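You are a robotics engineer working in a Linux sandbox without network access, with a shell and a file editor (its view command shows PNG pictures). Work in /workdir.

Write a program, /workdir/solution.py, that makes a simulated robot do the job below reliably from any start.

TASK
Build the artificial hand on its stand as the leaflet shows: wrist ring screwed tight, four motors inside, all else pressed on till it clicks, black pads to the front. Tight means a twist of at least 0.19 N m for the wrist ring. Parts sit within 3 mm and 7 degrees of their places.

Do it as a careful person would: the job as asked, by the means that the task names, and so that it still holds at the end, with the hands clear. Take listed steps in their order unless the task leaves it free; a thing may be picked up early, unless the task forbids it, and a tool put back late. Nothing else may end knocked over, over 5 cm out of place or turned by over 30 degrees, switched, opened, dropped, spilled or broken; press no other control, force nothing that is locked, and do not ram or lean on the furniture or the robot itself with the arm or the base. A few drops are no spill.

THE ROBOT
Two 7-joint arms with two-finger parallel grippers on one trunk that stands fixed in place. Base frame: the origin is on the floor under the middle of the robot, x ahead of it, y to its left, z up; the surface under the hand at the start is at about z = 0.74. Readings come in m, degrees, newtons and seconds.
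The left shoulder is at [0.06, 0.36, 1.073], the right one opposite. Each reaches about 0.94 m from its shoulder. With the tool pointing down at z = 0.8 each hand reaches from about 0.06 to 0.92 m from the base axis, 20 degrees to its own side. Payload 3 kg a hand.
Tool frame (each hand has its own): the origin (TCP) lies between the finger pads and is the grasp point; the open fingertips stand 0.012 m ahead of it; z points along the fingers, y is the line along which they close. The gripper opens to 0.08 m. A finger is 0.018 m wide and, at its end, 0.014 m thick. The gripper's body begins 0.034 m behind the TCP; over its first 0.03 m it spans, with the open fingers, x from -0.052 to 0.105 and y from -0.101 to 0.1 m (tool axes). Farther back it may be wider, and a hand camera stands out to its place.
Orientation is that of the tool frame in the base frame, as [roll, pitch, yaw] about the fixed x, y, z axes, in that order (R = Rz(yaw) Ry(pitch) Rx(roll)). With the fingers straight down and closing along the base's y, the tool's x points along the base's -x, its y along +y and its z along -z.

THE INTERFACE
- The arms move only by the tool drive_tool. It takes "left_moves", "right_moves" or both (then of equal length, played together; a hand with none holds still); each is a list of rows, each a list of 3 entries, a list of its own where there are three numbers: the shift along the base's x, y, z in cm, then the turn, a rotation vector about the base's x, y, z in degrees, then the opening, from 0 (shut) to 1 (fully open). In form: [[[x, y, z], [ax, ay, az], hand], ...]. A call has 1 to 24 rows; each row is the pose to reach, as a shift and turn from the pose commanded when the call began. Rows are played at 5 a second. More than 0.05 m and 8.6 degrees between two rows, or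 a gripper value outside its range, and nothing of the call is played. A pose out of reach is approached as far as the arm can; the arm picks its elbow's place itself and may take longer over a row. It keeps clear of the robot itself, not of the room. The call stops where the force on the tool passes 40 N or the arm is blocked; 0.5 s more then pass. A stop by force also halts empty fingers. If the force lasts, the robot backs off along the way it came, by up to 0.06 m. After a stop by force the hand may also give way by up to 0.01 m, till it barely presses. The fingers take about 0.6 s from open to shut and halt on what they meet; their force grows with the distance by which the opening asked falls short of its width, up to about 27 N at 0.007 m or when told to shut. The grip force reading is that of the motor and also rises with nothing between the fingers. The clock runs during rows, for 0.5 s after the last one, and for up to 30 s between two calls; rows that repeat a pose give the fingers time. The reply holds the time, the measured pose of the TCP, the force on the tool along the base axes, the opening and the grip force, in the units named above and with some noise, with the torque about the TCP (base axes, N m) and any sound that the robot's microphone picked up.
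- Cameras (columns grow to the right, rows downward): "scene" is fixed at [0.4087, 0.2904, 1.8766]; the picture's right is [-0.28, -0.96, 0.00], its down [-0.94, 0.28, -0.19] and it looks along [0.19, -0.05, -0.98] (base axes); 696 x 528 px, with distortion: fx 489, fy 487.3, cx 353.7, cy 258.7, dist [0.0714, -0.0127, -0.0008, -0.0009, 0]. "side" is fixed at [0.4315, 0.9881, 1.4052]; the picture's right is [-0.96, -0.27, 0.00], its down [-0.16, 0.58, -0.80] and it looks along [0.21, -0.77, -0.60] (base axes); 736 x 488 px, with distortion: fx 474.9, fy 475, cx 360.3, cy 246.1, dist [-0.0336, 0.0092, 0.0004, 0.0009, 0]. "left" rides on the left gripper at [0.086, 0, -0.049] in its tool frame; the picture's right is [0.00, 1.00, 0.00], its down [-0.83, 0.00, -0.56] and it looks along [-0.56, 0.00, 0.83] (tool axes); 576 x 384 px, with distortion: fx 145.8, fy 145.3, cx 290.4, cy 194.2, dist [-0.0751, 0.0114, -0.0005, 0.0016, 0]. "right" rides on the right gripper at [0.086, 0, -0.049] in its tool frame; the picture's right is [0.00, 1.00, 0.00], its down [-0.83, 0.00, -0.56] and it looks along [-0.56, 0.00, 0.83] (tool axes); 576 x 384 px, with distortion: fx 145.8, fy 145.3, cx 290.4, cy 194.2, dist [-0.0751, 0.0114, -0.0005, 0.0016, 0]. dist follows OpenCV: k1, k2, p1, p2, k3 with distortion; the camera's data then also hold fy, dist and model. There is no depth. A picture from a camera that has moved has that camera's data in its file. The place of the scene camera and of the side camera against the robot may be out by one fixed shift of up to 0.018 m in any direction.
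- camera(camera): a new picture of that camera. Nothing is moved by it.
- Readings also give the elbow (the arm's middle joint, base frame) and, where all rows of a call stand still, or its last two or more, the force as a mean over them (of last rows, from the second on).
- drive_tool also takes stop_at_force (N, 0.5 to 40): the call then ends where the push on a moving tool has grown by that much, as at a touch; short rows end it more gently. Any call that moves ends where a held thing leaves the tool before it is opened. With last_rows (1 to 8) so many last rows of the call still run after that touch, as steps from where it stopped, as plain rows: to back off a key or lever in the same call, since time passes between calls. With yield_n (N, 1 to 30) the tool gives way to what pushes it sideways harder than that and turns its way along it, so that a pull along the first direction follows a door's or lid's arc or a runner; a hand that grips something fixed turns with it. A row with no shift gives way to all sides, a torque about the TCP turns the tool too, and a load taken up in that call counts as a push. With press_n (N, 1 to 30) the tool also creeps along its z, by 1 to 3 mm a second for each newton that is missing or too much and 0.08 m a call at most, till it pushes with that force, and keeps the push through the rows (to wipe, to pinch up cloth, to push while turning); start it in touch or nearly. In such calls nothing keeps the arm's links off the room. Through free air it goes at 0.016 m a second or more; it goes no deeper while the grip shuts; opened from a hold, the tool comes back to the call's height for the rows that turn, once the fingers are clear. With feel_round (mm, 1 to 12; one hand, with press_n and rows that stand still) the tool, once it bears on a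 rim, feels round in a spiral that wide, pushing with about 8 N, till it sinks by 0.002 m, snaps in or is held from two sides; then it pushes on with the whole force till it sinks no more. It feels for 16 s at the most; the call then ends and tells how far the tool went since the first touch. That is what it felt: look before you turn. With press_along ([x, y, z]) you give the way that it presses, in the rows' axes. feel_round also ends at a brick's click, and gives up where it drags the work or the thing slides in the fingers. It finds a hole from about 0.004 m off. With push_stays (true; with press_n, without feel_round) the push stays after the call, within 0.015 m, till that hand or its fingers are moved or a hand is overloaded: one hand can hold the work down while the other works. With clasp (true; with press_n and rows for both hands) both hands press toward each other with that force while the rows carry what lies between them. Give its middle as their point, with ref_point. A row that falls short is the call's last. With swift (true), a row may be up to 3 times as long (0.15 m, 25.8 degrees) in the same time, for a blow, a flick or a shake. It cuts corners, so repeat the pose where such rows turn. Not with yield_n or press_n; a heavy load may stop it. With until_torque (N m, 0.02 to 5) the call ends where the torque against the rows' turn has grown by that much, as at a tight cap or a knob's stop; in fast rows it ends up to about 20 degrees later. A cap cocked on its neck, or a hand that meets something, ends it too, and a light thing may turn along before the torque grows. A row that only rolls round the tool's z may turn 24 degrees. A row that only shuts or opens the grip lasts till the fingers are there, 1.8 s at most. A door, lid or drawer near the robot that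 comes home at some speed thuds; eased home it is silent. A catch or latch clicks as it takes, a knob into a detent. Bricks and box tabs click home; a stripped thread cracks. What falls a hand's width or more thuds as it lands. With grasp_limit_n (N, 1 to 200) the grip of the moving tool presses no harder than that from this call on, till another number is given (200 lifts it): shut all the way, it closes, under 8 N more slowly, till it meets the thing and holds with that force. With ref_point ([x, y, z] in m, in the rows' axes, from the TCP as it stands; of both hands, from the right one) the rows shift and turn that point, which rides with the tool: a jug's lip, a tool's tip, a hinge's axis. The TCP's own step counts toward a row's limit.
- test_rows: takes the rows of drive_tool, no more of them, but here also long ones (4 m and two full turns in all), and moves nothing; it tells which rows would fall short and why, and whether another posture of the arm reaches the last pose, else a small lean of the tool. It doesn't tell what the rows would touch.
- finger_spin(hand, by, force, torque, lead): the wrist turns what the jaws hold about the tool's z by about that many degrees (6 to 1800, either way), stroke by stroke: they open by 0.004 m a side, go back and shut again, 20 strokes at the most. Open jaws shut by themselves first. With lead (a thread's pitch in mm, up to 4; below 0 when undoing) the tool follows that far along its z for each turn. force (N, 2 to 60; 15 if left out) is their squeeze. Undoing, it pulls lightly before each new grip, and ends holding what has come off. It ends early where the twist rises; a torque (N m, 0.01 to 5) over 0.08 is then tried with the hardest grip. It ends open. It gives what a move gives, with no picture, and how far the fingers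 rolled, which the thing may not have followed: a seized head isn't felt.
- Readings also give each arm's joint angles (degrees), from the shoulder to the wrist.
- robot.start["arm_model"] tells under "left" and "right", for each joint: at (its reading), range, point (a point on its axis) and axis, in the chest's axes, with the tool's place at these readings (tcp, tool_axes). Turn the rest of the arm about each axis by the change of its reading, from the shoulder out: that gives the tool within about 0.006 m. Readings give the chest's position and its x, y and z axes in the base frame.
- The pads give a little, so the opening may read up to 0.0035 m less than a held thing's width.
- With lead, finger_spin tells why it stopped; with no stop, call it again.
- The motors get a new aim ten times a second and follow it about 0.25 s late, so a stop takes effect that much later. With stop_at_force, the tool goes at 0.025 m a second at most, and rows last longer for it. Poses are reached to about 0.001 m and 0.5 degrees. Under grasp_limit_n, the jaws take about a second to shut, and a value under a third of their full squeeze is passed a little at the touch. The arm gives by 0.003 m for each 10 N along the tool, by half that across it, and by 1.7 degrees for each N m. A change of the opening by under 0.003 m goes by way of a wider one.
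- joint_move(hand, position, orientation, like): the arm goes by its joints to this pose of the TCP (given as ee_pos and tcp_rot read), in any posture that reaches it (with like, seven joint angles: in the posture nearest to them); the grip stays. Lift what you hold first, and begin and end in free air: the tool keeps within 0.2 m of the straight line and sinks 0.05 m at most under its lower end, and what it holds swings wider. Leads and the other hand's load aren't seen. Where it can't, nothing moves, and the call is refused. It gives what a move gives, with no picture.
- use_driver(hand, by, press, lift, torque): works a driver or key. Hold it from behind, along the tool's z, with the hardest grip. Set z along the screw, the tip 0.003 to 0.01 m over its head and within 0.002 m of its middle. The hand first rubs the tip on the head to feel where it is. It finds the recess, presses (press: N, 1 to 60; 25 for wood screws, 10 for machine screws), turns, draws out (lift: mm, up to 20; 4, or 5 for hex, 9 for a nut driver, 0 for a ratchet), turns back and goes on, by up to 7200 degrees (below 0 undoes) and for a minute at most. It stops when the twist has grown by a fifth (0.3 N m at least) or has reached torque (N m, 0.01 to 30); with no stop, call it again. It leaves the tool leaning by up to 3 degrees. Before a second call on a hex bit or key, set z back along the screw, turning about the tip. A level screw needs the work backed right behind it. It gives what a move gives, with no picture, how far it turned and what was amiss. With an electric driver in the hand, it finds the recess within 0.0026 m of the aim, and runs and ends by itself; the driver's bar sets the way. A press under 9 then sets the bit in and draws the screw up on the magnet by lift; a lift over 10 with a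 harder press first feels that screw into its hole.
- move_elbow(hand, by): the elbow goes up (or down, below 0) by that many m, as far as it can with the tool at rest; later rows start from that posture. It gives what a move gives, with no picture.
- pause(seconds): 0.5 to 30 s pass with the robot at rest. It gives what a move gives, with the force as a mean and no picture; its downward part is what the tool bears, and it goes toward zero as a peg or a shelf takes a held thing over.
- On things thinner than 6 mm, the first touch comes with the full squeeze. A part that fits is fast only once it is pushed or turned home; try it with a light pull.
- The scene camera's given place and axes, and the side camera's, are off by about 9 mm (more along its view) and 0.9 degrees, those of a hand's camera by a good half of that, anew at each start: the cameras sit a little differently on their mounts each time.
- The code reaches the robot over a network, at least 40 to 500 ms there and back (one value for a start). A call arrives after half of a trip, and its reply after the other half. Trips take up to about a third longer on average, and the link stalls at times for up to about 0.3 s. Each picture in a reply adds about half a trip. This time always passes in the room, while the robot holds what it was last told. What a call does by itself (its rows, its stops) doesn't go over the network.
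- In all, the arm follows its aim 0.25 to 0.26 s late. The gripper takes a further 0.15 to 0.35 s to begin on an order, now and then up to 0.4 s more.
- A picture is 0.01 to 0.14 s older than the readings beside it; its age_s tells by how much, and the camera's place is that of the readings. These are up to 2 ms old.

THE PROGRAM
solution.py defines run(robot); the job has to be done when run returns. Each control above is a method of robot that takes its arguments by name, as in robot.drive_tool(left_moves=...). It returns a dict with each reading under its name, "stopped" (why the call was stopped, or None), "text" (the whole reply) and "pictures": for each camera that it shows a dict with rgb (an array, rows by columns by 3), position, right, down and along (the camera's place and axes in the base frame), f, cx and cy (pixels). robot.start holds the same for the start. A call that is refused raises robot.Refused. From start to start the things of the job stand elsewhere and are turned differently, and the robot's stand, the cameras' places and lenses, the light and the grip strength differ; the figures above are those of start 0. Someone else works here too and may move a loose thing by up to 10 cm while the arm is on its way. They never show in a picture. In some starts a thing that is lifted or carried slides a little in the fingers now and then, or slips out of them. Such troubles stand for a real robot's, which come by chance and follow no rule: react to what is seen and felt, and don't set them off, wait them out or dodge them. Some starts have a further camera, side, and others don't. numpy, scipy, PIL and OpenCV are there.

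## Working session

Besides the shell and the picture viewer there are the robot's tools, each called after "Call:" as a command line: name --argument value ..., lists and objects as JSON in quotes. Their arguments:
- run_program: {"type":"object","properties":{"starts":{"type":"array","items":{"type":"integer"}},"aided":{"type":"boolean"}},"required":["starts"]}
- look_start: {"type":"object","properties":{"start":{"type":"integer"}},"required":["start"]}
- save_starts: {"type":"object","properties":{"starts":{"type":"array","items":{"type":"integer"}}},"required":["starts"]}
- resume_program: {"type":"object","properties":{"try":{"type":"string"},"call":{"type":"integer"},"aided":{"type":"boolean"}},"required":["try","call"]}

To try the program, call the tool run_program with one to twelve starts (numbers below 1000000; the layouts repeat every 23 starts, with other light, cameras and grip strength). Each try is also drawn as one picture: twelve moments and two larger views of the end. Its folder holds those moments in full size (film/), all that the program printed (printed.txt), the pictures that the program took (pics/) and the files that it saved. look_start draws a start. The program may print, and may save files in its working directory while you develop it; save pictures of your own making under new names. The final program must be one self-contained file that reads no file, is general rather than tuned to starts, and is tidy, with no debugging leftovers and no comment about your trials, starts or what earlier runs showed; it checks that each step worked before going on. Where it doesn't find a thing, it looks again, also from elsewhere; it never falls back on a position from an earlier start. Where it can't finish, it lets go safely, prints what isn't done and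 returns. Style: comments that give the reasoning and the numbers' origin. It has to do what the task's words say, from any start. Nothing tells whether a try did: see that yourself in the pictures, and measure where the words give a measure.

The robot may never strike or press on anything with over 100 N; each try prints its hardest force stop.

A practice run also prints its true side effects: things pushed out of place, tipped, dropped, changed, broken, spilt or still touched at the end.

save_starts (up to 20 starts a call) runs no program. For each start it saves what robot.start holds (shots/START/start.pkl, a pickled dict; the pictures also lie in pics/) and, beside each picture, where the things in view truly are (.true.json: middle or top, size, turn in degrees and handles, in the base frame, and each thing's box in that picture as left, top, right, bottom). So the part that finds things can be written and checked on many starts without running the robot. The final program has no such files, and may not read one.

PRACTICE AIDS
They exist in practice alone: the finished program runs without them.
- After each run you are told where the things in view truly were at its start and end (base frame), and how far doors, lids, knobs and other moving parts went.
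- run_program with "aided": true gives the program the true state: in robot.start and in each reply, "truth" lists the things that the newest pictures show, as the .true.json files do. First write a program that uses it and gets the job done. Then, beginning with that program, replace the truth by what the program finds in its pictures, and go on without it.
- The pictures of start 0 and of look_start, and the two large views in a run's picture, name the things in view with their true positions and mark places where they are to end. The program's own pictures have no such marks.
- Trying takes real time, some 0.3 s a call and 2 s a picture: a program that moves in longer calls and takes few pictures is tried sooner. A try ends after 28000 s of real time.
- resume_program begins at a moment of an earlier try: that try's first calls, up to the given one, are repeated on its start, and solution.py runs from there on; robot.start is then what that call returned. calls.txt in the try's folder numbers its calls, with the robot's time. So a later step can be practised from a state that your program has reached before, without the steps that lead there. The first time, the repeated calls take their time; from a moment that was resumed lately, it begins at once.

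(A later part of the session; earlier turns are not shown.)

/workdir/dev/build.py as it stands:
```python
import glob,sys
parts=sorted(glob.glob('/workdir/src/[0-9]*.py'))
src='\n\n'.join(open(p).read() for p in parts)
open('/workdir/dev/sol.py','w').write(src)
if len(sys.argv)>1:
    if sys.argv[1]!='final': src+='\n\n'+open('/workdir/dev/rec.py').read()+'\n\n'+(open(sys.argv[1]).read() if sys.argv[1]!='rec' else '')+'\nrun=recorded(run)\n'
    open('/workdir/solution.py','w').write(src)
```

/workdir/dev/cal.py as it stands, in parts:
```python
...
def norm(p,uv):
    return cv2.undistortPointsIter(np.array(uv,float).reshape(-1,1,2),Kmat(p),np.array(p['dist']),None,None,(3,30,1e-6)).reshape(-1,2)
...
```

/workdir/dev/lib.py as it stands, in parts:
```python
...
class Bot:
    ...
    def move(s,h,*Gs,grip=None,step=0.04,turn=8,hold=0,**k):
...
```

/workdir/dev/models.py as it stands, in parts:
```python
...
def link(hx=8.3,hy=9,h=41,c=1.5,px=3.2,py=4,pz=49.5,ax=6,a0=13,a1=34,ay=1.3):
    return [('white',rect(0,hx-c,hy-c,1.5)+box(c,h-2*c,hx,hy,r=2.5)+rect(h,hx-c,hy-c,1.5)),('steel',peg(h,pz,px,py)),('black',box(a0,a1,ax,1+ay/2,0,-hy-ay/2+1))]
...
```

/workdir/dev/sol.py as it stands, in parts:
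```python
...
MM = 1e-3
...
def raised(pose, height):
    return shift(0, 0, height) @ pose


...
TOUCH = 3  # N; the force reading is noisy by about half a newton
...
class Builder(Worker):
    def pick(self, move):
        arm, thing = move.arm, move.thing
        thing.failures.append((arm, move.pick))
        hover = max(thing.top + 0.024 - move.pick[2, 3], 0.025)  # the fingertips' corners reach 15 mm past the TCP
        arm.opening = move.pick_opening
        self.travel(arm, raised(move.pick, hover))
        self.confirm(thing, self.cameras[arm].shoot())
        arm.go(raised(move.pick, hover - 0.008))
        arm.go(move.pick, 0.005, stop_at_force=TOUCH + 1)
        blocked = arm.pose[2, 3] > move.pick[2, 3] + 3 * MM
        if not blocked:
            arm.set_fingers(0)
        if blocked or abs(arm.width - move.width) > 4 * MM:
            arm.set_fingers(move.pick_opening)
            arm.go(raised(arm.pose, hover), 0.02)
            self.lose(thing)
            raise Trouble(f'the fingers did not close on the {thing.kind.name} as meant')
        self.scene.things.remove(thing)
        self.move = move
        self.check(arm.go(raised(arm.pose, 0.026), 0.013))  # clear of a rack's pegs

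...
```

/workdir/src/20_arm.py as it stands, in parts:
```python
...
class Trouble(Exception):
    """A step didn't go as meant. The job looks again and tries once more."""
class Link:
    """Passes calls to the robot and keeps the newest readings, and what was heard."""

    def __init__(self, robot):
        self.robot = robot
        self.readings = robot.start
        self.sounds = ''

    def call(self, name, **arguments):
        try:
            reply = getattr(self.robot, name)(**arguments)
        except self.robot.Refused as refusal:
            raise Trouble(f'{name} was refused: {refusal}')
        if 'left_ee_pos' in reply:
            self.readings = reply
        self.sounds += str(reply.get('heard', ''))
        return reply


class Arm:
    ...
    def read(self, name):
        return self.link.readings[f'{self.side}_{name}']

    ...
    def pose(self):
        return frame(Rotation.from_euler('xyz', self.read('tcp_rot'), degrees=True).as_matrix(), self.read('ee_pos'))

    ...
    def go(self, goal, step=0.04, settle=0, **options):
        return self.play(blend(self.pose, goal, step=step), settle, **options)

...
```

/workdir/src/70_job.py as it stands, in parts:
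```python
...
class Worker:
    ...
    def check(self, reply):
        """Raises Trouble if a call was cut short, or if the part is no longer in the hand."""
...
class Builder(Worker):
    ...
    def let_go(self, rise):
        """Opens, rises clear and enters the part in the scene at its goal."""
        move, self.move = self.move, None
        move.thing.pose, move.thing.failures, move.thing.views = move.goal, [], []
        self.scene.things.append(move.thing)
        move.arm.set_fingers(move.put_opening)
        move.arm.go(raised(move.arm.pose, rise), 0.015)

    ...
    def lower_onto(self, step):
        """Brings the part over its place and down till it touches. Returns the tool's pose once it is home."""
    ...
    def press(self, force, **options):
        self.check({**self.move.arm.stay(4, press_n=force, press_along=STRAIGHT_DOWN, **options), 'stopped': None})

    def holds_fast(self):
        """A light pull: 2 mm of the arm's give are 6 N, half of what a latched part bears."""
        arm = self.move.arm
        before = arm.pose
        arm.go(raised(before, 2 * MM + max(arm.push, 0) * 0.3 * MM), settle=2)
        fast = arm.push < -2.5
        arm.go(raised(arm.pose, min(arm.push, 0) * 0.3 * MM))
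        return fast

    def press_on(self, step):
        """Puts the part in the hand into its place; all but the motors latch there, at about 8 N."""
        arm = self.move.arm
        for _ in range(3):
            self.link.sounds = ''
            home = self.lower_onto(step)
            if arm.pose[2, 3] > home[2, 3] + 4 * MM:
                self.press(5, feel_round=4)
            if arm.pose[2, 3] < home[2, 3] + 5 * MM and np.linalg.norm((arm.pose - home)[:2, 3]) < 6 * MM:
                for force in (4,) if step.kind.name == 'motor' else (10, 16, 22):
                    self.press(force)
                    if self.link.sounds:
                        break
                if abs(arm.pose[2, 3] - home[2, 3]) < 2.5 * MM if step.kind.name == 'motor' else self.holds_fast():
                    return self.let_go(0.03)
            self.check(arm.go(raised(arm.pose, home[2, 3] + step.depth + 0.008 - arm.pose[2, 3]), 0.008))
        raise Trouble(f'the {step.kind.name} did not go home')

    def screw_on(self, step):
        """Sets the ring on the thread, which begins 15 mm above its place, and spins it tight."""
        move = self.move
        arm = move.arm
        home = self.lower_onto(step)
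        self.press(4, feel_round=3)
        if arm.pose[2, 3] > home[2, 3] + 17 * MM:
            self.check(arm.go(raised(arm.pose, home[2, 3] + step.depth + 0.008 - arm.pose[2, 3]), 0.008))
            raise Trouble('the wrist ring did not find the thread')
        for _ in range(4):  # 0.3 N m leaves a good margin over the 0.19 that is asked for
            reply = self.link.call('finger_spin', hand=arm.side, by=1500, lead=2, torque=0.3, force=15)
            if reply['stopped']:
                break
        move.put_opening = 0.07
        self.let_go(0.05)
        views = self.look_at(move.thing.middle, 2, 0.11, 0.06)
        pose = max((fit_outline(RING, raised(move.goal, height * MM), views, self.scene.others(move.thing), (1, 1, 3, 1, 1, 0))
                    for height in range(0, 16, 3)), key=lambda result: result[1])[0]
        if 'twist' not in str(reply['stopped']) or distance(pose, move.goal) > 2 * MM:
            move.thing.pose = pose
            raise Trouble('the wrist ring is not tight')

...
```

```bash
cd /workdir; python - <<'E'
p='src/70_job.py'; s=open(p).read()
a=s.index("    def holds_fast(self):"); b=s.index("    def screw_on(")
s=s[:a]+'''    def press_on(self, step):
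        """Puts the part in the hand into its place; all but the motors click in there, at about 8 N."""
        arm, latches = self.move.arm, step.kind.name != 'motor'
        for _ in range(3):
            self.link.sound = None
            home = self.lower_onto(step)
            if arm.pose[2, 3] > home[2, 3] + 4 * MM:
                self.press(5, feel_round=4)
            if arm.pose[2, 3] < home[2, 3] + 5 * MM and np.linalg.norm((arm.pose - home)[:2, 3]) < 6 * MM:
                for force in (10, 16, 22) if latches else (4,):
                    if self.link.sound != 'snap':
                        self.press(force)
                if self.link.sound == 'snap' if latches else abs(arm.pose[2, 3] - home[2, 3]) < 2.5 * MM:
                    return self.let_go(0.03)
            self.check(arm.go(raised(arm.pose, home[2, 3] + step.depth + 0.008 - arm.pose[2, 3]), 0.008))
        raise Trouble(f'the {step.kind.name} did not go home')

'''+s[b:]
s=s.replace("""        self.press(4, feel_round=3)
        if arm.pose[2, 3] > home[2, 3] + 17 * MM:""","""        if arm.pose[2, 3] > home[2, 3] + 10 * MM:
            self.press(4, feel_round=3)
        if arm.pose[2, 3] > home[2, 3] + 17 * MM:""")
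open(p,'w').write(s)
p='src/20_arm.py'; s=open(p).read()
s=s.replace("self.sounds = ''","self.sound = None").replace("        self.sounds += str(reply.get('heard', ''))\n","        self.sound = reply.get('heard') or self.sound\n").replace("and what was heard.","and the last sound.")
open(p,'w').write(s)
E
sed -i '/holds_fast/d' dev/rec.py; python dev/build.py rec
```

```text
(no output)
```

Call:
run_program --starts '[2]' --aided true

```text
start 2: the program ran to its end; ended at 1185 s after 557 calls; force stops 0; side effects: none; picture: runs/022_start2/film.png
truly, at the start (base frame, m): finger motor middle [0.713, 0.642, 0.757], turned 21.0 degrees; finger motor middle [0.739, 0.452, 0.759], turned -94.0 degrees; finger motor middle [0.736, 0.406, 0.759], turned -94.0 degrees; finger motor middle [0.733, 0.36, 0.759], turned -94.0 degrees; wrist ring middle [0.644, 0.26, 0.75], turned 116.0 degrees; hand palm middle [0.855, 0.29, 0.777], turned 74.0 degrees; knuckle bar middle [0.791, 0.023, 0.758], turned -116.0 degrees; finger link middle [0.582, 0.293, 0.765], turned 121.0 degrees; fingertip middle [0.745, -0.118, 0.762], turned -45.0 degrees; finger link middle [0.56, 0.394, 0.765], turned -106.0 degrees; fingertip middle [0.59, 0.192, 0.762], turned 145.0 degrees; finger link middle [0.572, 0.435, 0.765], turned -125.0 degrees; fingertip middle [0.545, -0.222, 0.762], turned -7.0 degrees; finger link middle [0.641, 0.373, 0.775], turned -37.0 degrees; fingertip middle [0.708, -0.186, 0.762], turned 137.0 degrees; thumb link middle [0.616, 0.62, 0.762], turned 157.0 degrees
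truly, at the end (base frame, m): finger motor middle [0.76, 0.17, 0.866], turned -99.0 degrees; finger motor middle [0.76, 0.128, 0.866], turned -114.0 degrees; finger motor middle [0.76, 0.191, 0.866], turned -99.0 degrees; wrist ring middle [0.76, 0.16, 0.786], turned 128.0 degrees; hand palm middle [0.768, 0.148, 0.834], turned -90.0 degrees; knuckle bar middle [0.759, 0.16, 0.89], turned -90.0 degrees; finger link middle [0.759, 0.191, 0.916], turned -90.0 degrees; fingertip middle [0.757, 0.149, 0.961], turned -90.0 degrees; finger link middle [0.759, 0.149, 0.923], turned -90.0 degrees; fingertip middle [0.757, 0.129, 0.958], turned -91.0 degrees; finger link middle [0.759, 0.17, 0.92], turned -89.0 degrees; fingertip middle [0.757, 0.17, 0.958], turned -90.0 degrees; finger link middle [0.759, 0.128, 0.92], turned -90.0 degrees; fingertip middle [0.757, 0.191, 0.954], turned -90.0 degrees; thumb link middle [0.756, 0.096, 0.851], turned -90.0 degrees; thumb end middle [0.754, 0.089, 0.881], turned -90.0 degrees
motor: the motor has shifted too far in the fingers
motor: the motor did not go home
motor: the motor has shifted too far in the fingers
motor: the motor did not go home
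motor: the motor has shifted too far in the fingers
motor: the motor did not go home
battery: the battery has shifted too far in the fingers
thumb tip: the thumb tip did not go home
The hand is built.
real s 1272 cpu 94 robot s 1184.5 calls 557
```

View /workdir/runs/022_start2/film.png

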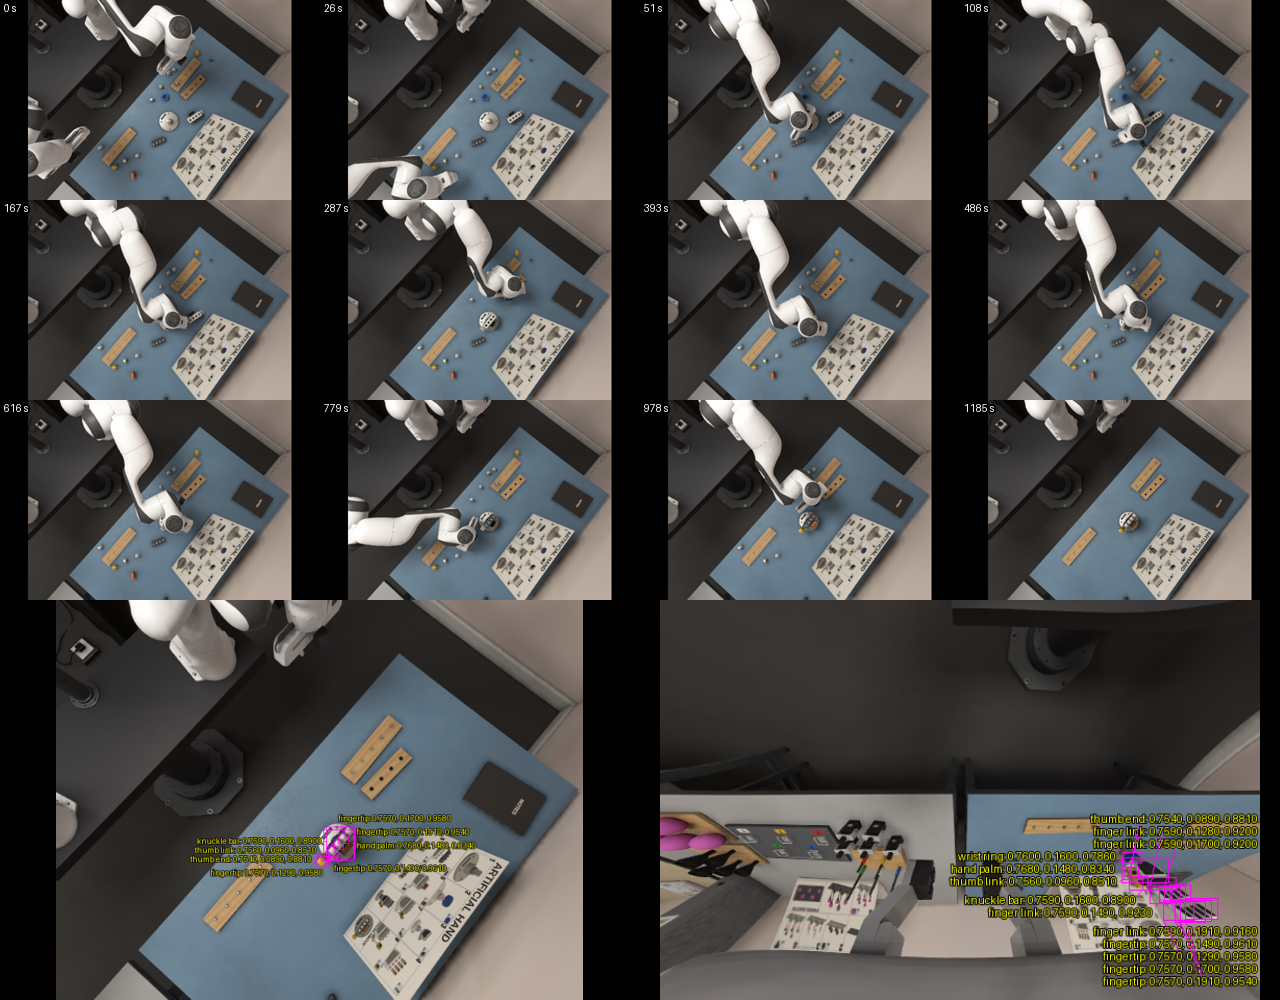

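```bash
cd /workdir; sed -e 's/ose now lies on the row.s line, as far along as the tool got/TOUCH/; s/the left tool went since the first touch/went/; s/; the commanded pose is now the measured one//; s/stop_at_force/sf/' runs/022_start2/trace.txt | sed -n '12,130p' | cut -c1-220
```

```text
  69  166.6       . drive {'press_n': 4, 'feel_round': 3} pos [759.3 161.2 797.7] F [-0.2, -0.6, 3.0] [0.58, -0.08, 2.63] w 44.7 None  [('went', [0.0, 0.0, 0.0])]
  70  244.4       . finge {'hand': 'left', 'by': 1500, 'lead': 2, 'torque': 0.3, 'force': 15} pos [760.  159.9 792. ] F [-0.3, 0.0, -0.7] [0.19, -0.09, -0.09] w 68.2 the twist at the wrist rose to the torque asked for  [
  72  247.3    let go est-true [0.1 0.1 0. ] yaw 82.1 tilt 0.0/0
  76  254.5 MOVE l palm [0.855 0.29  0.777] z0 pick 74/10 o13 put -90/10 o13 tcp[-2. -1. 69.] w34 c3.0 -> [0.76  0.16  0.796]
  79  260.4    confirm moved [-0.1  0.4 -0.  -0.  -0.  -0.2] est-true [-0.5  0.2  0.4] yaw -0.3 tilt 0.0/0
  81  263.1       . drive {'sf': 4} pos [859.  272.7 809.6] F [-1.0, -0.6, 1.8]  w 46.0 None  []
  83  265.8    picked w 33.1
  86  271.8    held moved [ 2.2  0.4 -1.4 -0.  -0.2 -0.4] est-true [ 0.6 -0.1 -0.4] yaw -0.0 tilt 0.2/0 | plan est-true [0.3 2.1 1. ] yaw 0.3 tilt 0.1/0
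  88  274.9       . drive {'sf': 3} pos [758.2 163.3 867.5] F [0.0, -0.9, -0.2]  w 33.1 TOUCH  []
  88  274.9    touch - home [-0.  -0.4  1.3] home [758.2 163.7 866.2]
  89  276.2       . drive {'press_n': 10} pos [758.1 163.  866.6] F [-3.7, 1.1, 8.7] [-2.93, 0.4, 6.57] w 33.1 None snap []
  91  279.4    let go est-true [ 0.6 -0.6 -0.6] yaw 0.1 tilt 0.0/0
  91  279.4 MOVE l motor [0.733 0.36  0.758] z0 pick -40/0 o12 put -60/0 o12 tcp[-0. -0. 36.] w12 c2.6 -> [0.76  0.129 0.849]
  93  283.4    confirm moved [ 1.4 -0.5  0.   0.   0.  -1.3] est-true [ 1.1 -0.1 -0.6] yaw 112.6 tilt 0.0/0
  95  285.8       . drive {'sf': 4} pos [733.  360.6 776.9] F [-0.5, 0.2, 1.1]  w 24.2 None  []
  97  288.1    picked w 11.0
  99  291.1    held moved [  0.1  -5.3   2.  -10.9   0.   -0. ] est-true [-0.6  2.2  0.5] yaw -38.0 tilt 10.9/1 | plan est-true [ 0.5  0.4 -1.3] yaw -37.9 tilt 0.1/1
  99  291.1    !! lower_onto the motor has shifted too far in the fingers
  99  291.1    !! press_on the motor has shifted too far in the fingers
 101  295.0    held moved [ 0.2  0.1  0.  -0.7  0.  -0. ] est-true [-0.9  2.2  0.2] yaw -37.3 tilt 0.7/11 | plan est-true [-0.8  2.6  0.2] yaw -37.3 tilt 0.1/11
 103  297.7       . drive {'sf': 2} pos [629.5 111.9 774.9] F [0.3, -0.7, 0.6]  w 11.0 TOUCH  []
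 106  300.7    let go est-true [-3.  5.  0.] yaw -36.0 tilt 0.0/0
 106  300.7 MOVE l motor [0.735 0.407 0.76 ] z0 pick -36/0 o12 put -60/0 o12 tcp[-0. -0. 36.] w12 c2.6 -> [0.76  0.129 0.849]
 108  305.8    confirm moved [-0.3  0.4  0.  -0.  -0.  -0.2] est-true [-0.3  0.8  0.9] yaw -47.0 tilt 0.0/0
 110  308.2       . drive {'sf': 4} pos [735.2 407.  777.7] F [-0.3, 0.0, 0.4]  w 24.1 None  []
 112  310.5    picked w 10.6
 114  313.3    held moved [ 0.  10.8 -2.6  9.4  0.   0. ] est-true [ 3.8 -5.7 -3.3] yaw -32.6 tilt 9.8/1 | plan est-true [-0.3  1.3 -0.5] yaw -32.6 tilt 0.4/1
 116  315.8       . drive {'sf': 3} pos [758.9 131.7 907.3] F [-0.7, 0.2, -0.5]  w 10.6 TOUCH  []
 116  315.8    touch - home [ 0.9 -0.7 18.4] home [758.  132.4 888.9]
 117  332.9       . drive {'press_n': 5, 'feel_round': 4} pos [759.  130.6 906.6] F [1.6, 1.3, 3.8] [0.56, 0.06, 4.78] w 10.6 None  [('went', [-0.0002, -0.0012, -0.0005])]
 120  335.1    held moved [-0.   0.3  0.2 -0.3 -0.   0. ] est-true [ 3.  -4.4 -4.7] yaw -35.7 tilt 0.4/4 | plan est-true [ 2.8 -4.1 -4.9] yaw -35.7 tilt 0.1/4
 122  337.3       . drive {'sf': 3} pos [757.4 132.8 906.8] F [-0.1, -0.2, -0.7]  w 10.6 TOUCH  []
 122  337.3    touch - home [-0.3 -0.  18.2] home [757.7 132.8 888.6]
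 123  354.4       . drive {'press_n': 5, 'feel_round': 4} pos [758.5 131.9 906.7] F [0.5, 0.1, 4.6] [0.1, 0.03, 4.78] w 10.7 None  [('went', [0.001, -0.0011, -0.0001])]
 126  357.0    held moved [ 0.   0.1 -0.1 -0.1 -0.   0. ] est-true [ 2.6 -4.8 -4.6] yaw -35.0 tilt 0.2/2 | plan est-true [ 2.6 -4.7 -4.5] yaw -35.0 tilt 0.2/2
 128  359.3       . drive {'sf': 3} pos [758.  132.5 906.8] F [0.6, -0.5, 0.0]  w 10.7 TOUCH  []
 128  359.3    touch - home [ 0.3 -0.4 18.1] home [757.7 132.9 888.7]
 129  370.2       . drive {'press_n': 5, 'feel_round': 4} pos [760.3 128.6 884.8] F [0.2, 0.0, -0.1] [0.2, -0.04, 3.72] w 10.7 d from two sides  [('went', [0.0028, -0.0034, -0.0218])]
 130  371.6       . drive {'press_n': 4} pos [760.3 128.6 884.8] F [-1.7, -0.2, 3.4] [-0.93, 0.24, 3.25] w 10.7 None  []
 131  373.1    !! press_on the motor did not go home
 133  376.7    held moved [-0.   0.  -0.1 -0.  -0.   0. ] est-true [ 1.5 -4.9 -4.3] yaw -35.2 tilt 0.3/2 | plan est-true [ 1.5 -4.8 -4.2] yaw -35.2 tilt 0.3/2
 135  379.8       . drive {'sf': 2} pos [669.5  35.4 775.5] F [0.8, -0.2, 1.0]  w 10.7 TOUCH  []
 138  382.8    let go est-true [-0. -6.  0.] yaw -35.0 tilt 0.0/0
 138  382.8 MOVE l motor [0.67  0.03  0.757] z0 pick -75/0 o12 put -60/0 o12 tcp[-0. -0. 36.] w12 c2.6 -> [0.76  0.129 0.849]
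 140  385.8    confirm moved [-1.7  3.1 -0.   0.   0.   0.2] est-true [ 2.4 -8.6 -0. ] yaw -34.8 tilt 0.0/0
 142  388.3       . drive {'sf': 4} pos [672.7  26.8 776. ] F [0.5, -1.1, 0.1]  w 24.8 None  []
 144  390.6    picked w 10.7
 146  393.2    held moved [ -0.1  -9.8  -3.1 -10.   -0.   -0. ] est-true [ 1.  -1.9 -3.7] yaw -35.2 tilt 10.4/0 | plan est-true [ 4.3 -8.  -0.3] yaw -35.2 tilt 0.4/0
 148  396.0       . drive {'sf': 3} pos [762. 125. 900.] F [1.5, -0.6, -3.4]  w 10.7 TOUCH  []
 148  396.0    touch - home [ 0.6 -1.1 10.8] home [761.4 126.1 889.2]
 149  404.1       . drive {'press_n': 5, 'feel_round': 4} pos [764.2 121.5 886.8] F [-0.2, 0.6, 0.3] [-0.54, -0.37, 3.73] w 10.7 d from two sides  [('went', [0.0017, -0.0036, -0.0133])]
 150  405.5       . drive {'press_n': 4} pos [764.3 121.5 886.8] F [-0.8, 0.2, 3.6] [-1.12, 0.52, 3.48] w 10.7 None  []
 152  407.8    let go est-true [0.1 0.6 0. ] yaw -35.9 tilt 0.0/0
 152  407.8 MOVE l motor [0.713 0.642 0.757] z0 pick -16/0 o12 put -75/0 o12 tcp[-0. -0. 36.] w12 c2.6 -> [0.76  0.15  0.849]
 154  413.2    confirm moved [ 0.3 -0.1 -0.  -0.   0.  -1.2] est-true [ 0.1 -0.1  0. ] yaw -22.7 tilt 0.0/0
 156  415.6       . drive {'sf': 4} pos [712.1 643.1 774.7] F [0.0, -0.4, -0.4]  w 24.0 None  []
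 158  417.9    picked w 11.2
 160  422.3    held moved [ -0.1  -1.9   1.1 -10.7  -0.    0. ] est-true [ 0.3  1.2 -0.9] yaw -127.8 tilt 10.7/0 | plan est-true [-0.   2.3 -1.6] yaw -127.8 tilt 0.3/0
 160  422.3    !! lower_onto the motor has shifted too far in the fingers
 160  422.3    !! press_on the motor has shifted too far in the fingers
 162  426.2    held moved [-0.2  0.1  0.1 -0.2  0.   0. ] est-true [ 0.5  0.7 -0.7] yaw -129.0 tilt 0.4/11 | plan est-true [ 0.3  0.8 -0.7] yaw -129.0 tilt 0.3/11
 164  429.0       . drive {'sf': 2} pos [670.7  54.5 774.2] F [0.1, -0.9, -0.1]  w 11.2 TOUCH  []
 167  432.3    let go est-true [-1.  4.  0.] yaw -127.0 tilt 0.0/0
 167  432.3 MOVE l motor [0.738 0.453 0.76 ] z0 pick -31/0 o12 put -75/0 o12 tcp[-0. -0. 36.] w12 c2.6 -> [0.76  0.15  0.849]
 169  437.8    confirm moved [-0.   0.1 -0.   0.  -0.  -0.8] est-true [-0.4  0.9  1.3] yaw -12.7 tilt 0.0/0
 171  440.1       . drive {'sf': 4} pos [738.8 451.8 778.5] F [0.5, 0.3, 0.0]  w 23.7 None  []
 173  442.4    picked w 10.8
 175  445.8    held moved [ -0.2  -1.6  -2.4 -10.4   0.    0. ] est-true [-0.  -0.5 -2. ] yaw -28.7 tilt 10.6/0 | plan est-true [-0.6  0.9  0.7] yaw -28.7 tilt 0.2/0
 177  448.2       . drive {'sf': 3} pos [758.5 153.8 906.6] F [0.1, 0.2, -0.7]  w 10.8 TOUCH  []
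 177  448.2    touch - home [-0.  -1.  19.6] home [758.5 154.8 887. ]
 178  457.2       . drive {'press_n': 5, 'feel_round': 4} pos [757.  156.3 899.9] F [1.1, 1.6, 1.0] [0.5, 0.8, 4.25] w 10.9 d from two sides  [('went', [-0.0021, 0.0027, -0.0066])]
 181  460.3    held moved [-0.2  0.2  0.5 -0.1  0.   0. ] est-true [ 0.6 -1.2 -2.5] yaw -32.0 tilt 0.1/14 | plan est-true [ 0.4 -1.  -3. ] yaw -32.0 tilt 0.0/14
 183  462.5       . drive {'sf': 3} pos [758.2 155.9 905.1] F [0.0, 1.0, 0.1]  w 10.8 TOUCH  []
 183  462.5    touch - home [-0.1  0.8 18.6] home [758.3 155.1 886.5]
 184  468.6       . drive {'press_n': 5, 'feel_round': 4} pos [759.6 155.5 899. ] F [0.7, -1.5, 0.4] [0.0, 0.0, 4.29] w 10.9 d from two sides  [('went', [0.0017, -0.0009, -0.0057])]
 187  471.8    held moved [ 0.2  0.1  0.1 -0.2 -0.   0. ] est-true [ 1.1 -1.9 -2.3] yaw -34.0 tilt 0.2/11 | plan est-true [ 1.2 -1.7 -2.4] yaw -34.0 tilt 0.2/11
 189  474.3       . drive {'sf': 3} pos [758.9 155.5 899. ] F [0.2, -0.6, -0.4]  w 10.8 TOUCH  []
 189  474.3    touch - home [ 0.5  0.2 12.6] home [758.4 155.3 886.4]
 190  484.6       . drive {'press_n': 5, 'feel_round': 4} pos [758.7 152.9 891.9] F [-0.3, -0.6, 0.0] [-0.01, -0.68, 4.28] w 10.8 d from two sides  [('went', [0.0002, -0.0026, -0.007])]
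 191  485.9    !! press_on the motor did not go home
 193  489.6    held moved [-0.1  0.1  0.  -0.3  0.   0. ] est-true [ 2.1 -2.9 -2. ] yaw -35.2 tilt 0.4/5 | plan est-true [ 1.9 -2.8 -2. ] yaw -35.2 tilt 0.2/5
 195  492.6       . drive {'sf': 2} pos [666.5 255.2 775.7] F [-0.2, 0.0, 0.3]  w 10.8 TOUCH  []
 198  495.6    let go est-true [ 1. -1.  0.] yaw -35.0 tilt 0.0/0
 198  495.6 MOVE l motor [0.67  0.25  0.757] z0 pick -60/0 o12 put -75/0 o12 tcp[-0. -0. 36.] w12 c2.6 -> [0.76  0.15  0.849]
 200  498.1    confirm moved [ 0.2 -1.6  0.   0.   0.   0.3] est-true [0.1 0.3 0. ] yaw -34.7 tilt 0.0/0
 202  500.4       . drive {'sf': 4} pos [668.9 251.4 775.3] F [-0.3, 0.3, 0.3]  w 24.0 None  []
 204  502.5    picked w 10.6
 206  505.7    held moved [  0.1  -5.7   1.2 -10.9   0.   -0. ] est-true [-1.2  2.6  0.8] yaw -34.2 tilt 10.7/0 | plan est-true [-0.5  0.2 -0. ] yaw -34.2 tilt 0.2/0
 206  505.7    !! lower_onto the motor has shifted too far in the fingers
 206  505.7    !! press_on the motor has shifted too far in the fingers
 208  509.2    held moved [-0.2  5.1 -2.2  0.1  0.   0. ] est-true [ 1.6 -1.5 -2.3] yaw -34.1 tilt 0.1/11 | plan est-true [-1.1  2.7 -0.1] yaw -34.1 tilt 0.2/11
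 210  512.0       . drive {'sf': 2} pos [666.6 256.6 775.7] F [-0.5, 0.2, -0.4]  w 10.6 TOUCH  []
 213  515.0    let go est-true [-1. -0.  0.] yaw -35.0 tilt 0.0/0
 213  515.0 MOVE l motor [0.67  0.05  0.757] z0 pick -90/0 o12 put -75/0 o12 tcp[-0. -0. 36.] w12 c2.6 -> [0.76  0.15  0.849]
 215  518.9    confirm moved [-0.9  2.9  0.   0.   0.   0.6] est-true [-0.1  1.1  0. ] yaw -126.4 tilt 0.0/0
 217  521.4       . drive {'sf': 4} pos [670.5  46.9 776.3] F [-0.2, 0.4, 0.3]  w 23.8 None  []
 219  523.7    picked w 11.0
 221  526.9    held moved [ -0.2  -1.3  -1.9 -10.7   0.   -0. ] est-true [-0.1 -1.  -1.9] yaw -126.2 tilt 10.9/1 | plan est-true [-0.7  0.8  0.3] yaw -126.2 tilt 0.2/1
 223  529.4       . drive {'sf': 3} pos [758.2 155.9 905.7] F [0.1, -0.2, -0.4]  w 11.0 TOUCH  []
 223  529.4    touch - home [-0.2  0.7 19.2] home [758.4 155.2 886.5]
 224  537.6       . drive {'press_n': 5, 'feel_round': 4} pos [759.2 153.2 893.2] F [0.6, 0.0, 1.1] [-0.58, -0.34, 3.99] w 11.0 d from two sides  [('went', [0.0008, -0.0025, -0.0064])]
 227  540.7    held moved [-0.   0.  -0.  -0.2  0.  -0. ] est-true [ 0.8 -2.8 -2. ] yaw -126.7 tilt 0.3/5 | plan est-true [ 0.8 -2.8 -1.9] yaw -126.7 tilt 0.2/5
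 229  542.9       . drive {'sf': 3} pos [759.  154.4 904.9] F [1.1, -0.4, -0.2]  w 11.0 TOUCH  []
 229  542.9    touch - home [ 0.7 -0.9 18.4] home [758.3 155.3 886.5]
 230  551.0       . drive {'press_n': 5, 'feel_round': 4} pos [759.9 152.6 887.1] F [-0.7, -1.2, 0.2] [-0.02, -2.2, 3.18] w 11.0 d from two sides  [('went', [0.0014, -0.0012, -0.0072])]
 231  552.3       . drive {'press_n': 4} pos [760.  152.6 886.6] F [-3.0, -0.8, 3.2] [-3.14, -1.12, 3.18] w 11.0 None  []
 233  555.0    let go est-true [0.1 0.6 0. ] yaw -126.9 tilt 0.0/0
 233  555.0 MOVE l motor [0.67  0.25  0.757] z0 pick -90/0 o12 put -75/0 o12 tcp[-0. -0. 36.] w12 c2.7 -> [0.76  0.171 0.849]
 235  558.1    confirm moved [-0.3  0.2  0.   0.   0.  -1.1] est-true [-0.6 -0.1  0. ] yaw -36.1 tilt 0.0/0
 237  560.5       . drive {'sf': 4} pos [670.3 249.5 775.6] F [0.2, -0.5, -0.7]  w 24.8 None  []
 239  563.0    picked w 10.9
 241  566.0    held moved [-0.1  0.2 -0.  -0.4  0.   0. ] est-true [-0.  -0.7 -0. ] yaw -66.1 tilt 0.5/1 | plan est-true [-0.2 -0.4 -0. ] yaw -66.1 tilt 0.4/1
 243  568.0       . drive {'sf': 3} pos [760.2 171.3 906.3] F [0.5, -0.2, -0.8]  w 10.9 TOUCH  []
 243  568.0    touch - home [ 0.3  0.3 21.3] home [759.9 171.  885. ]
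 244  580.6       . drive {'press_n': 5, 'feel_round': 4} pos [760.7 169.8 884.9] F [0.1, 1.3, 1.1] [0.1, -1.07, 3.29] w 10.9 d from two sides  [('went', [0.0002, -0.0013, 0.0])]
 245  582.0       . drive {'press_n': 4} pos [760.7 169.8 884.9] F [-1.7, 0.3, 4.6] [-1.31, 0.45, 3.1] w 10.9 None  []
 247  584.7    let go est-true [0.1 0.6 0. ] yaw -65.9 tilt 0.0/0
 247  584.7 MOVE l motor [0.63  0.11  0.757] z0 pick -105/0 o12 put -75/0 o12 tcp[-0. -0. 36.] w12 c2.7 -> [0.76  0.192 0.849]
 249  587.9    confirm moved [-1.   4.9  0.   0.   0.  -0.3] est-true [0.3 1.2 0. ] yaw -36.3 tilt 0.0/0
```

```bash
cd /workdir; cat > dev/tr.sh <<'E'
#!/bin/bash
sed -e 's/ose now lies on the row.s line, as far along as the tool got/TOUCH/; s/the left tool went since the first touch/went/; s/the right tool went since the first touch/went/; s/; the commanded pose is now the measured one//; s/stop_at_force/sf/; s/ None//g; s/ \[\]//g; s/      \. drive//; s/est-true/E/g; s/  */ /g' /workdir/runs/$1*/trace.txt | cut -c1-200
E
chmod +x dev/tr.sh; dev/tr.sh 022 | sed -n '138,400p' | grep -v "'sf': 4\|picked\|'sf': 3"
```

```text
 263 620.7 touch - home [ 0.1 -0.1 18. ] home [758.8 196.1 888.7]
 264 637.8 {'press_n': 5, 'feel_round': 4} pos [759. 191.3 905.9] F [0.5, -0.5, 5.2] [0.23, -0.1, 4.9] w 10.8 [('went', [0.0002, -0.0046, -0.0006])]
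 267 640.8 held moved [-0.1 -0.1 -0.2 0.1 -0. 0. ] E [ 1.7 -5.6 -4.4] yaw -80.2 tilt 0.2/8 | plan E [ 1.6 -5.7 -4.2] yaw -80.2 tilt 0.1/8
 269 643.1 touch - home [-0.1 -0.4 17.9] home [758.8 195.9 888.9]
 270 663.0 {'press_n': 5, 'feel_round': 4} pos [760.6 190.4 885. ] F [0.2, 0.2, 0.2] [0.23, -0.02, 4.31] w 10.8 d from two sides [('went', [0.0017, -0.0052, -0.0217])]
 271 664.4 {'press_n': 4} pos [760.6 190.4 884.9] F [-1.4, 0.7, 3.0] [-1.08, 0.82, 3.07] w 10.8 
 272 665.9 !! press_on the motor did not go home
 274 669.9 held moved [-0. 0. -0.1 -0. -0. 0. ] E [ 4.5 -2.4 -4.8] yaw -80.9 tilt 0.2/3 | plan E [ 4.4 -2.4 -4.7] yaw -80.9 tilt 0.2/3
 276 672.6 {'sf': 2} pos [647.1 112.1 775.9] F [0.0, -0.5, -0.1] w 10.8 
 279 675.6 let go E [ 4. -3. 0.] yaw -81.0 tilt 0.0/0
 279 675.6 MOVE l motor [0.65 0.11 0.757] z0 pick -15/0 o12 put -75/0 o12 tcp[-0. -0. 36.] w12 c2.7 -> [0.76 0.192 0.849]
 281 677.8 confirm moved [-0.7 -3.8 0. 0. 0. -0.5] E [ 1.1 -0.5 0. ] yaw -81.5 tilt 0.0/0
 287 685.8 held moved [-0.1 -0.2 -0.7 -0.1 -0. -0. ] E [ 0.8 -2.1 -1.8] yaw -65.8 tilt 0.1/0 | plan E [ 0.8 -2.3 -1.1] yaw -65.8 tilt 0.1/0
 289 687.9 touch - home [-0.3 -0.1 21. ] home [760. 191.5 885.7]
 290 695.5 {'press_n': 5, 'feel_round': 4} pos [759.9 190. 885. ] F [-0.2, -1.1, 0.2] [-0.23, -0.96, 3.17] w 10.6 d from two sides [('went', [0.0002, -0.0013, -0.0217])]
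 291 696.8 {'press_n': 4} pos [760. 190. 884.9] F [-0.8, 0.4, 3.3] [-0.94, 0.24, 3.26] w 10.6 
 293 699.3 let go E [0. 0.6 0. ] yaw -65.9 tilt 0.0/0
 293 699.3 STAGE r knuckle bar [0.791 0.022 0.758] z0 pick 64/20 o12 put 45/20 o12 tcp[ 3. -1. 18.] w32 c3.7 -> [0.731 0.009 0.74 ]
 297 711.5 confirm moved [ 0.7 -0.8 0. -0. -0. -0.1] E [-1.3 -1. 0.4] yaw 0.0 tilt 0.0/0
 303 718.8 held moved [-0.2 -0.2 -0.3 0.3 -0.5 -0. ] E [-0.6 -0.4 0.5] yaw 0.3 tilt 0.7/1 | plan E [-0.6 -0.9 0.7] yaw 0.3 tilt 0.3/1
 305 721.7 {'sf': 2} pos [728. 6.2 758.8] F [0.1, 0.6, 0.1] w 32.6 TOUCH 
 308 724.9 let go E [-1. 1. 0.3] yaw 0.0 tilt 0.0/0
 308 724.9 MOVE l knuckle bar [0.73 0.01 0.758] z0 pick -135/0 o12 put -90/0 o12 tcp[-0. -1. 16.] w32 c1.3 -> [0.76 0.16 0.871]
 312 738.2 confirm moved [ 0.3 1.4 -0. 0. 0. -0.6] E [-0.2 -0.2 0.3] yaw -0.6 tilt 0.0/0
 318 747.6 held moved [-0.3 0.4 1.1 0.1 0.5 -0.3] E [ 0.5 0.9 -0.1] yaw -0.4 tilt 0.5/0 | plan E [ 0.2 0.8 -1.2] yaw -0.1 tilt 0.2/0
 320 750.6 touch - home [0.2 0.5 0.5] home [758.3 159.9 885.4]
 322 752.9 let go E [ 0.7 0.1 -0.6] yaw 0.1 tilt 0.0/0
 322 752.9 STAGE r battery [ 0.799 -0.216 0.763] z0 pick 137/0 o12 put 15/0 o12 tcp[-0. 0. 35.] w13 c4.5 -> [0.71 0.03 0.74]
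 326 766.1 confirm moved [ 0.5 0. 0. -0. -0. -0.5] 
 332 775.6 held moved [-0.7 -0. 0.9 -0.4 -0.3 0.1] | plan 
 334 778.6 {'sf': 2} pos [711.5 29.9 775.4] F [-0.5, 0.3, 0.6] w 12.5 TOUCH 
 337 781.5 let go 
 337 781.5 MOVE l battery [0.71 0.03 0.762] z0 pick -75/0 o12 put 0/0 o8 tcp[-0. -0. 50.] w32 c4.0 -> [0.786 0.16 0.834]
 341 793.8 confirm moved [ 1.3 -0.3 0. 0. 0. 0.5] 
 347 803.5 held moved [-0.3 6.3 3.6 12.7 0.1 -0.1] | plan 
 347 803.5 !! lower_onto the battery has shifted too far in the fingers
 347 803.5 !! press_on the battery has shifted too far in the fingers
 349 808.9 held moved [ 0.1 -6.9 -0.8 -12.5 -0.1 0. ] | plan 
 351 812.1 {'sf': 2} pos [690.1 50.8 788.9] F [-0.7, 0.2, -0.3] w 32.0 TOUCH 
 354 815.1 let go 
 354 815.1 MOVE l battery [0.69 0.05 0.762] z0 pick 90/10 o12 put 0/10 o8 tcp[ 0. 2. 50.] w32 c5.3 -> [0.786 0.16 0.834]
 357 821.7 confirm moved [-0.3 -1.8 0. 0. 0. -0.2] 
 363 831.2 held moved [-0.2 0.2 0.4 -0.8 -0.1 0.1] | plan 
 365 833.5 touch - home [-0.3 -0.1 17.6] home [787.3 159.9 883. ]
 366 837.6 {'press_n': 5, 'feel_round': 4} pos [786.7 160.1 882.2] F [-0.3, 0.2, 0.4] [-1.31, 0.42, 1.99] w 32.2 d from two sides snap [('went', [-0.0008, 0.0003, -0.0187])]
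 368 840.3 let go 
 368 840.3 MOVE l thumb link [0.617 0.62 0.762] z0 pick 158/20 o12 put -90/20 o12 tcp[ 8. -1. 28.] w22 c1.9 -> [0.757 0.102 0.829]
 371 847.5 confirm moved [ 0.3 0.3 -0. 0. -0. -0.9] E [ 0.2 -0.2 -0.1] yaw -0.1 tilt 0.0/0
 378 862.3 held moved [ 1.1 0.5 -1. -0. -2.5 -0.1] E [0.1 0.2 0.5] yaw -0.5 tilt 2.4/1 | plan E [-0.4 0.4 1.2] yaw -0.4 tilt 0.1/1
 380 864.6 touch - home [-0.3 -0.5 9.4] home [756. 93.5 857.6]
 381 867.5 {'press_n': 5, 'feel_round': 4} pos [756.4 93.8 859. ] F [-0.6, 0.9, 2.1] [1.36, -1.6, 2.02] w 22.4 d from two sides snap [('went', [0.0005, 0.0007, -0.0004])]
 383 869.8 let go E [ 0.5 0.3 -0.6] yaw 0.1 tilt 0.0/0
 383 869.8 MOVE r thumb tip [ 0.686 -0.252 0.758] z5 pick 80/16 o18 put 91/11 o17 tcp[ 2. -3. 33.] w22 c3.1 -> [0.757 0.09 0.862]
 386 878.6 confirm moved [-0.5 0.3 -0. 0.2 -0. -1.8] 
 392 886.5 held moved [ 5. -1. -4.3 -0.4 -10.3 -1.1] | plan 
 394 889.0 touch - home [0.1 0.5 6.1] home [754.7 85.9 899. ]
 395 901.7 {'press_n': 5, 'feel_round': 4} pos [756.8 83.4 895.5] F [0.1, 0.9, 1.8] [0.87, -0.56, 4.53] w 22.2 d from two sides [('went', [0.0025, -0.0026, -0.0092])]
 396 903.1 {'press_n': 10} pos [756.9 83.4 895.1] F [-3.0, -1.9, 9.3] [-2.7, -1.08, 7.3] w 22.2 
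 397 904.4 {'press_n': 16} pos [756.9 83.5 895. ] F [-5.5, -2.6, 16.5] [-5.59, -2.12, 14.07] w 22.2 
 398 905.8 {'press_n': 22} pos [756.9 83.6 894.8] F [-8.3, -3.8, 22.4] [-8.03, -3.61, 20.53] w 22.2 
 401 908.5 held moved [-8.1 -0.6 6.5 -0.3 10.4 0.9] | plan 
 403 910.9 touch - home [-0.2 -0.3 11.2] home [755. 83.6 894.1]
 404 928.2 {'press_n': 5, 'feel_round': 4} pos [754.6 77.8 904.9] F [4.3, 0.1, 6.2] [0.82, 0.62, 4.85] w 22.2 [('went', [-0.0007, -0.0053, 0.0])]
 407 930.5 held moved [ 6.9 -0.5 2.9 -0.4 -10.1 -1.1] | plan 
 409 932.9 touch - home [ 0.2 -0.2 13.3] home [755.4 85.3 890.9]
 410 937.1 {'press_n': 5, 'feel_round': 4} pos [756.5 84.1 895.3] F [0.5, 0.0, 2.0] [0.43, -1.07, 3.33] w 22.2 d from two sides [('went', [0.0007, -0.0008, -0.0086])]
 411 938.4 {'press_n': 10} pos [756.7 84.1 894.8] F [-3.1, -2.2, 7.7] [-2.25, -1.06, 7.61] w 22.2 
 412 939.8 {'press_n': 16} pos [756.7 84.3 894.8] F [-6.0, -3.0, 16.5] [-5.16, -2.75, 14.51] w 22.2 
 413 941.1 {'press_n': 22} pos [756.8 84.4 894.7] F [-9.2, -3.6, 22.0] [-7.95, -4.01, 20.34] w 22.2 
 414 942.1 !! press_on the thumb tip did not go home
 416 946.5 held moved [ 0.5 -0.4 0.1 -0.6 0.1 -0.1] | plan 
 418 949.1 {'sf': 2} pos [630.4 46.2 772.2] F [-0.1, -0.7, -0.4] w 22.2 TOUCH 
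 421 952.2 let go 
 421 952.2 MOVE l thumb tip [0.63 0.05 0.758] z0 pick -90/5 o17 put -90/5 o17 tcp[ 0. -2. 21.] w22 c1.4 -> [0.757 0.09 0.862]
 424 962.0 confirm moved [-1.6 -1.7 -0. 0. 0. 1.6] 
 430 970.2 held moved [-0.4 0.5 0.7 -0.5 0.8 0.1] | plan 
 432 972.8 touch - home [ 1. -0.5 2.2] home [754.4 89.7 882.2]
 434 974.9 let go 
 434 974.9 MOVE l finger link [0.641 0.374 0.775] z0 pick 52/0 o12 put 0/0 o12 tcp[ 0. 0. 27.] w18 c0.5 -> [0.76 0.129 0.895]
 437 981.3 confirm moved [0.1 0.7 0. 0. 0. 1.4] E [0.6 1. 0.2] yaw 0.2 tilt 0.0/0
 443 990.0 held moved [-0.2 1.6 -0.2 0.9 -0.2 -0.1] E [ 1.7 0.4 -1.2] yaw 0.2 tilt 1.2/0 | plan E [ 0.5 0.1 -0.9] yaw 0.3 tilt 0.3/0
 445 992.2 touch - home [ 1.1 -0.7 9.2] home [758.9 128.3 922.1]
 446 995.7 {'press_n': 5, 'feel_round': 4} pos [760.4 128.5 922. ] F [-1.0, 0.5, 0.2] [0.14, 1.33, 2.69] w 17.4 d from two sides snap [('went', [0.0001, 0.0008, -0.009])]
 448 998.0 let go E [ 0.3 0.6 -0.2] yaw 0.1 tilt 0.0/0
 448 998.0 MOVE l finger link [0.56 0.394 0.765] z0 pick -107/20 o12 put -90/20 o12 tcp[-4. -1. 38.] w20 c2.5 -> [0.76 0.15 0.898]
 450 1002.9 confirm moved [-0.6 0.3 0. -0. -0. 2.2] E [0. 0.7 0. ] yaw 1.0 tilt 0.0/0
 456 1011.7 held moved [ 0.4 0. -0. -0.6 -0.8 0. ] E [0.2 1. 0.5] yaw 0.1 tilt 1.2/1 | plan E [-0.1 1.1 0.6] yaw 0.0 tilt 0.3/1
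 458 1014.3 touch - home [0. 0.5 0.8] home [758.9 153.7 936.2]
 460 1016.9 let go E [ 0.3 0.6 -0.2] yaw 0.1 tilt 0.0/0
 460 1016.9 MOVE l finger link [0.572 0.436 0.765] z0 pick -125/20 o12 put -90/20 o12 tcp[-4. -1. 38.] w20 c2.5 -> [0.76 0.171 0.895]
 462 1020.9 confirm moved [-0.2 0.4 0. -0. -0. 0.4] E [0.2 0.5 0. ] yaw 0.6 tilt 0.0/0
 468 1029.8 held moved [ 1.5 0.6 0.8 0.5 -0.5 -0.1] E [ 0.5 0.4 -0.2] yaw -1.4 tilt 1.0/1 | plan E [ 0.1 1.7 -1. ] yaw -1.3 tilt 0.4/1
 470 1032.3 touch - home [0.2 0.1 0.5] home [758.9 175.9 932.3]
 472 1034.9 let go E [ 0.3 0.6 -0.2] yaw -0.9 tilt 0.0/0
 472 1034.9 MOVE l finger link [0.582 0.293 0.765] z0 pick -62/20 o12 put 90/20 o12 tcp[-4. -1. 38.] w20 c2.7 -> [0.76 0.192 0.891]
 474 1038.4 confirm moved [-0.4 -0.3 0. 0. -0. 1.1] E [ 0.1 -0.6 0. ] yaw -2.3 tilt 0.0/0
 481 1049.7 held moved [ 2.1 -0. -0.4 0.3 -2.3 0. ] E [-0.4 -0. -0.4] yaw 0.1 tilt 2.4/1 | plan E [-0.2 1.1 -0. ] yaw 0.1 tilt 0.2/1
 483 1052.0 touch - home [-0.6 0.2 10.4] home [759.5 196.3 929.7]
 484 1056.0 {'press_n': 5, 'feel_round': 4} pos [758.8 195.4 930.3] F [0.5, -0.1, 1.0] [0.34, -0.14, 3.3] w 19.0 d from two sides snap [('went', [0.0002, -0.001, -0.0099])]
 486 1058.3 let go E [ 0.2 0.6 -0.2] yaw 0.1 tilt 0.0/0
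 486 1058.3 MOVE l fingertip [0.589 0.192 0.762] z0 pick -124/0 o12 put 0/0 o12 tcp[-0. -2. 27.] w18 c0.5 -> [0.76 0.129 0.935]
 489 1067.0 confirm moved [-0.2 -0.4 0. 0. -0. -0.8] E [-0.6 -0.1 0. ] yaw 0.4 tilt 0.0/0
 495 1077.0 held moved [-0.3 0.9 -0.5 2.3 -0.1 0. ] E [ 1.8 -0.1 -1. ] yaw 0.5 tilt 2.4/1 | plan E [ 1.8 -0.4 -0.4] yaw 0.4 tilt 0.3/1
 497 1079.1 touch - home [ 0. 0.7 10.3] home [758.9 128.3 962.4]
 498 1083.0 {'press_n': 5, 'feel_round': 4} pos [759.8 128.4 962.8] F [0.5, -0.1, -0.4] [0.28, 0.29, 2.84] w 16.9 d from two sides snap [('went', [0.0014, -0.0002, -0.0099])]
 500 1085.3 let go E [ 0.3 -0.4 -1.2] yaw 1.1 tilt 0.0/0
 500 1085.3 MOVE l fingertip [ 0.745 -0.118 0.762] z0 pick -47/22 o20 put -92/22 o20 tcp[-4. -4. 36.] w19 c2.6 -> [0.76 0.15 0.938]
 502 1089.5 confirm moved [-1.2 0.7 0. 0. 0. -0.1] E [-0.4 1.5 0. ] yaw -0.4 tilt 0.0/0
 508 1098.3 held moved [ 1.1 0. 1. -0.1 -0.7 -0.1] E [-0.1 1.3 0.3] yaw 0.0 tilt 1.0/2 | plan E [-0.1 2.2 -0.7] yaw 0.1 tilt 0.4/2
 510 1100.4 touch - home [ 0.3 -0.7 10. ] home [755.8 154.4 973. ]
 511 1103.2 {'press_n': 5, 'feel_round': 4} pos [755.7 154.5 974.2] F [-1.1, 1.4, 1.2] [0.92, 0.73, 2.09] w 18.1 d from two sides snap [('went', [0.0001, 0.0006, -0.0009])]
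 513 1105.3 let go E [ 0.2 0.6 -1.2] yaw 0.1 tilt 0.0/0
 513 1105.3 MOVE l fingertip [ 0.544 -0.222 0.762] z0 pick -9/22 o20 put -92/22 o20 tcp[-4. -4. 36.] w19 c2.8 -> [0.76 0.171 0.935]
 515 1110.2 confirm moved [-1.6 0.6 -0. 0. -0. 0.3] E [-2. 0.8 0. ] yaw -0.1 tilt 0.0/0
 521 1119.6 held moved [ 0.4 0.2 0.5 -0.1 -0.3 -0.1] E [0. 1.3 1.3] yaw -0.8 tilt 0.3/1 | plan E [-0.2 1.5 0.8] yaw -0.8 tilt 0.0/1
 523 1121.7 touch - home [ 0.7 0.2 10.8] home [755.6 174.9 970.4]
 524 1124.2 {'press_n': 5, 'feel_round': 4} pos [755.2 175.6 972.2] F [0.2, -0.1, 0.6] [-1.4, 0.68, 2.37] w 18.5 d from two sides snap [('went', [-0.0008, 0.0004, -0.0008])]
 526 1126.4 let go E [ 0.2 0.6 -1.2] yaw 0.1 tilt 0.0/0
 526 1126.4 STAGE r fingertip [ 0.707 -0.187 0.762] z0 pick 49/0 o12 put -15/0 o12 tcp[ 0. -2. 24.] w18 c3.9 -> [0.667 0.071 0.74 ]
 529 1135.6 confirm moved [ 0.1 -0.5 0. 0. -0. -1.6] E [-0.2 -0.2 0. ] yaw 0.7 tilt 0.0/0
 535 1143.9 held moved [ 0. -1.1 -0. -0.2 0.5 0.1] E [ 1.1 -0.4 0.4] yaw 0.5 tilt 0.7/1 | plan E [ 0. -0.4 0.4] yaw 0.5 tilt 0.3/1
 537 1146.7 {'sf': 2} pos [667.5 71.4 764.5] F [0.9, -0.2, 0.3] w 17.0 TOUCH 
 540 1150.0 let go E [ 1. -1. 0.] yaw 0.0 tilt 0.0/0
 540 1150.0 MOVE l fingertip [0.67 0.07 0.762] z0 pick -107/22 o20 put 88/22 o20 tcp[-4. -4. 36.] w19 c3.4 -> [0.76 0.192 0.931]
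 545 1162.3 confirm moved [ 1.2 1.7 0. 0. 0. -1. ] E [-0.3 0.5 0. ] yaw -1.0 tilt 0.0/0
 552 1175.7 held moved [-0.3 -0. 0.8 0.1 -0.3 -0.1] E [-0.1 1. -1.1] yaw 0.2 tilt 0.2/1 | plan E [-0. 0.6 -1.9] yaw 0.2 tilt 0.2/1
 554 1178.4 touch - home [-0.2 0.5 -0.2] home [756. 195.3 966.2]
 556 1180.7 let go E [ 0.2 0.6 -1.2] yaw 0.1 tilt 0.0/0
```

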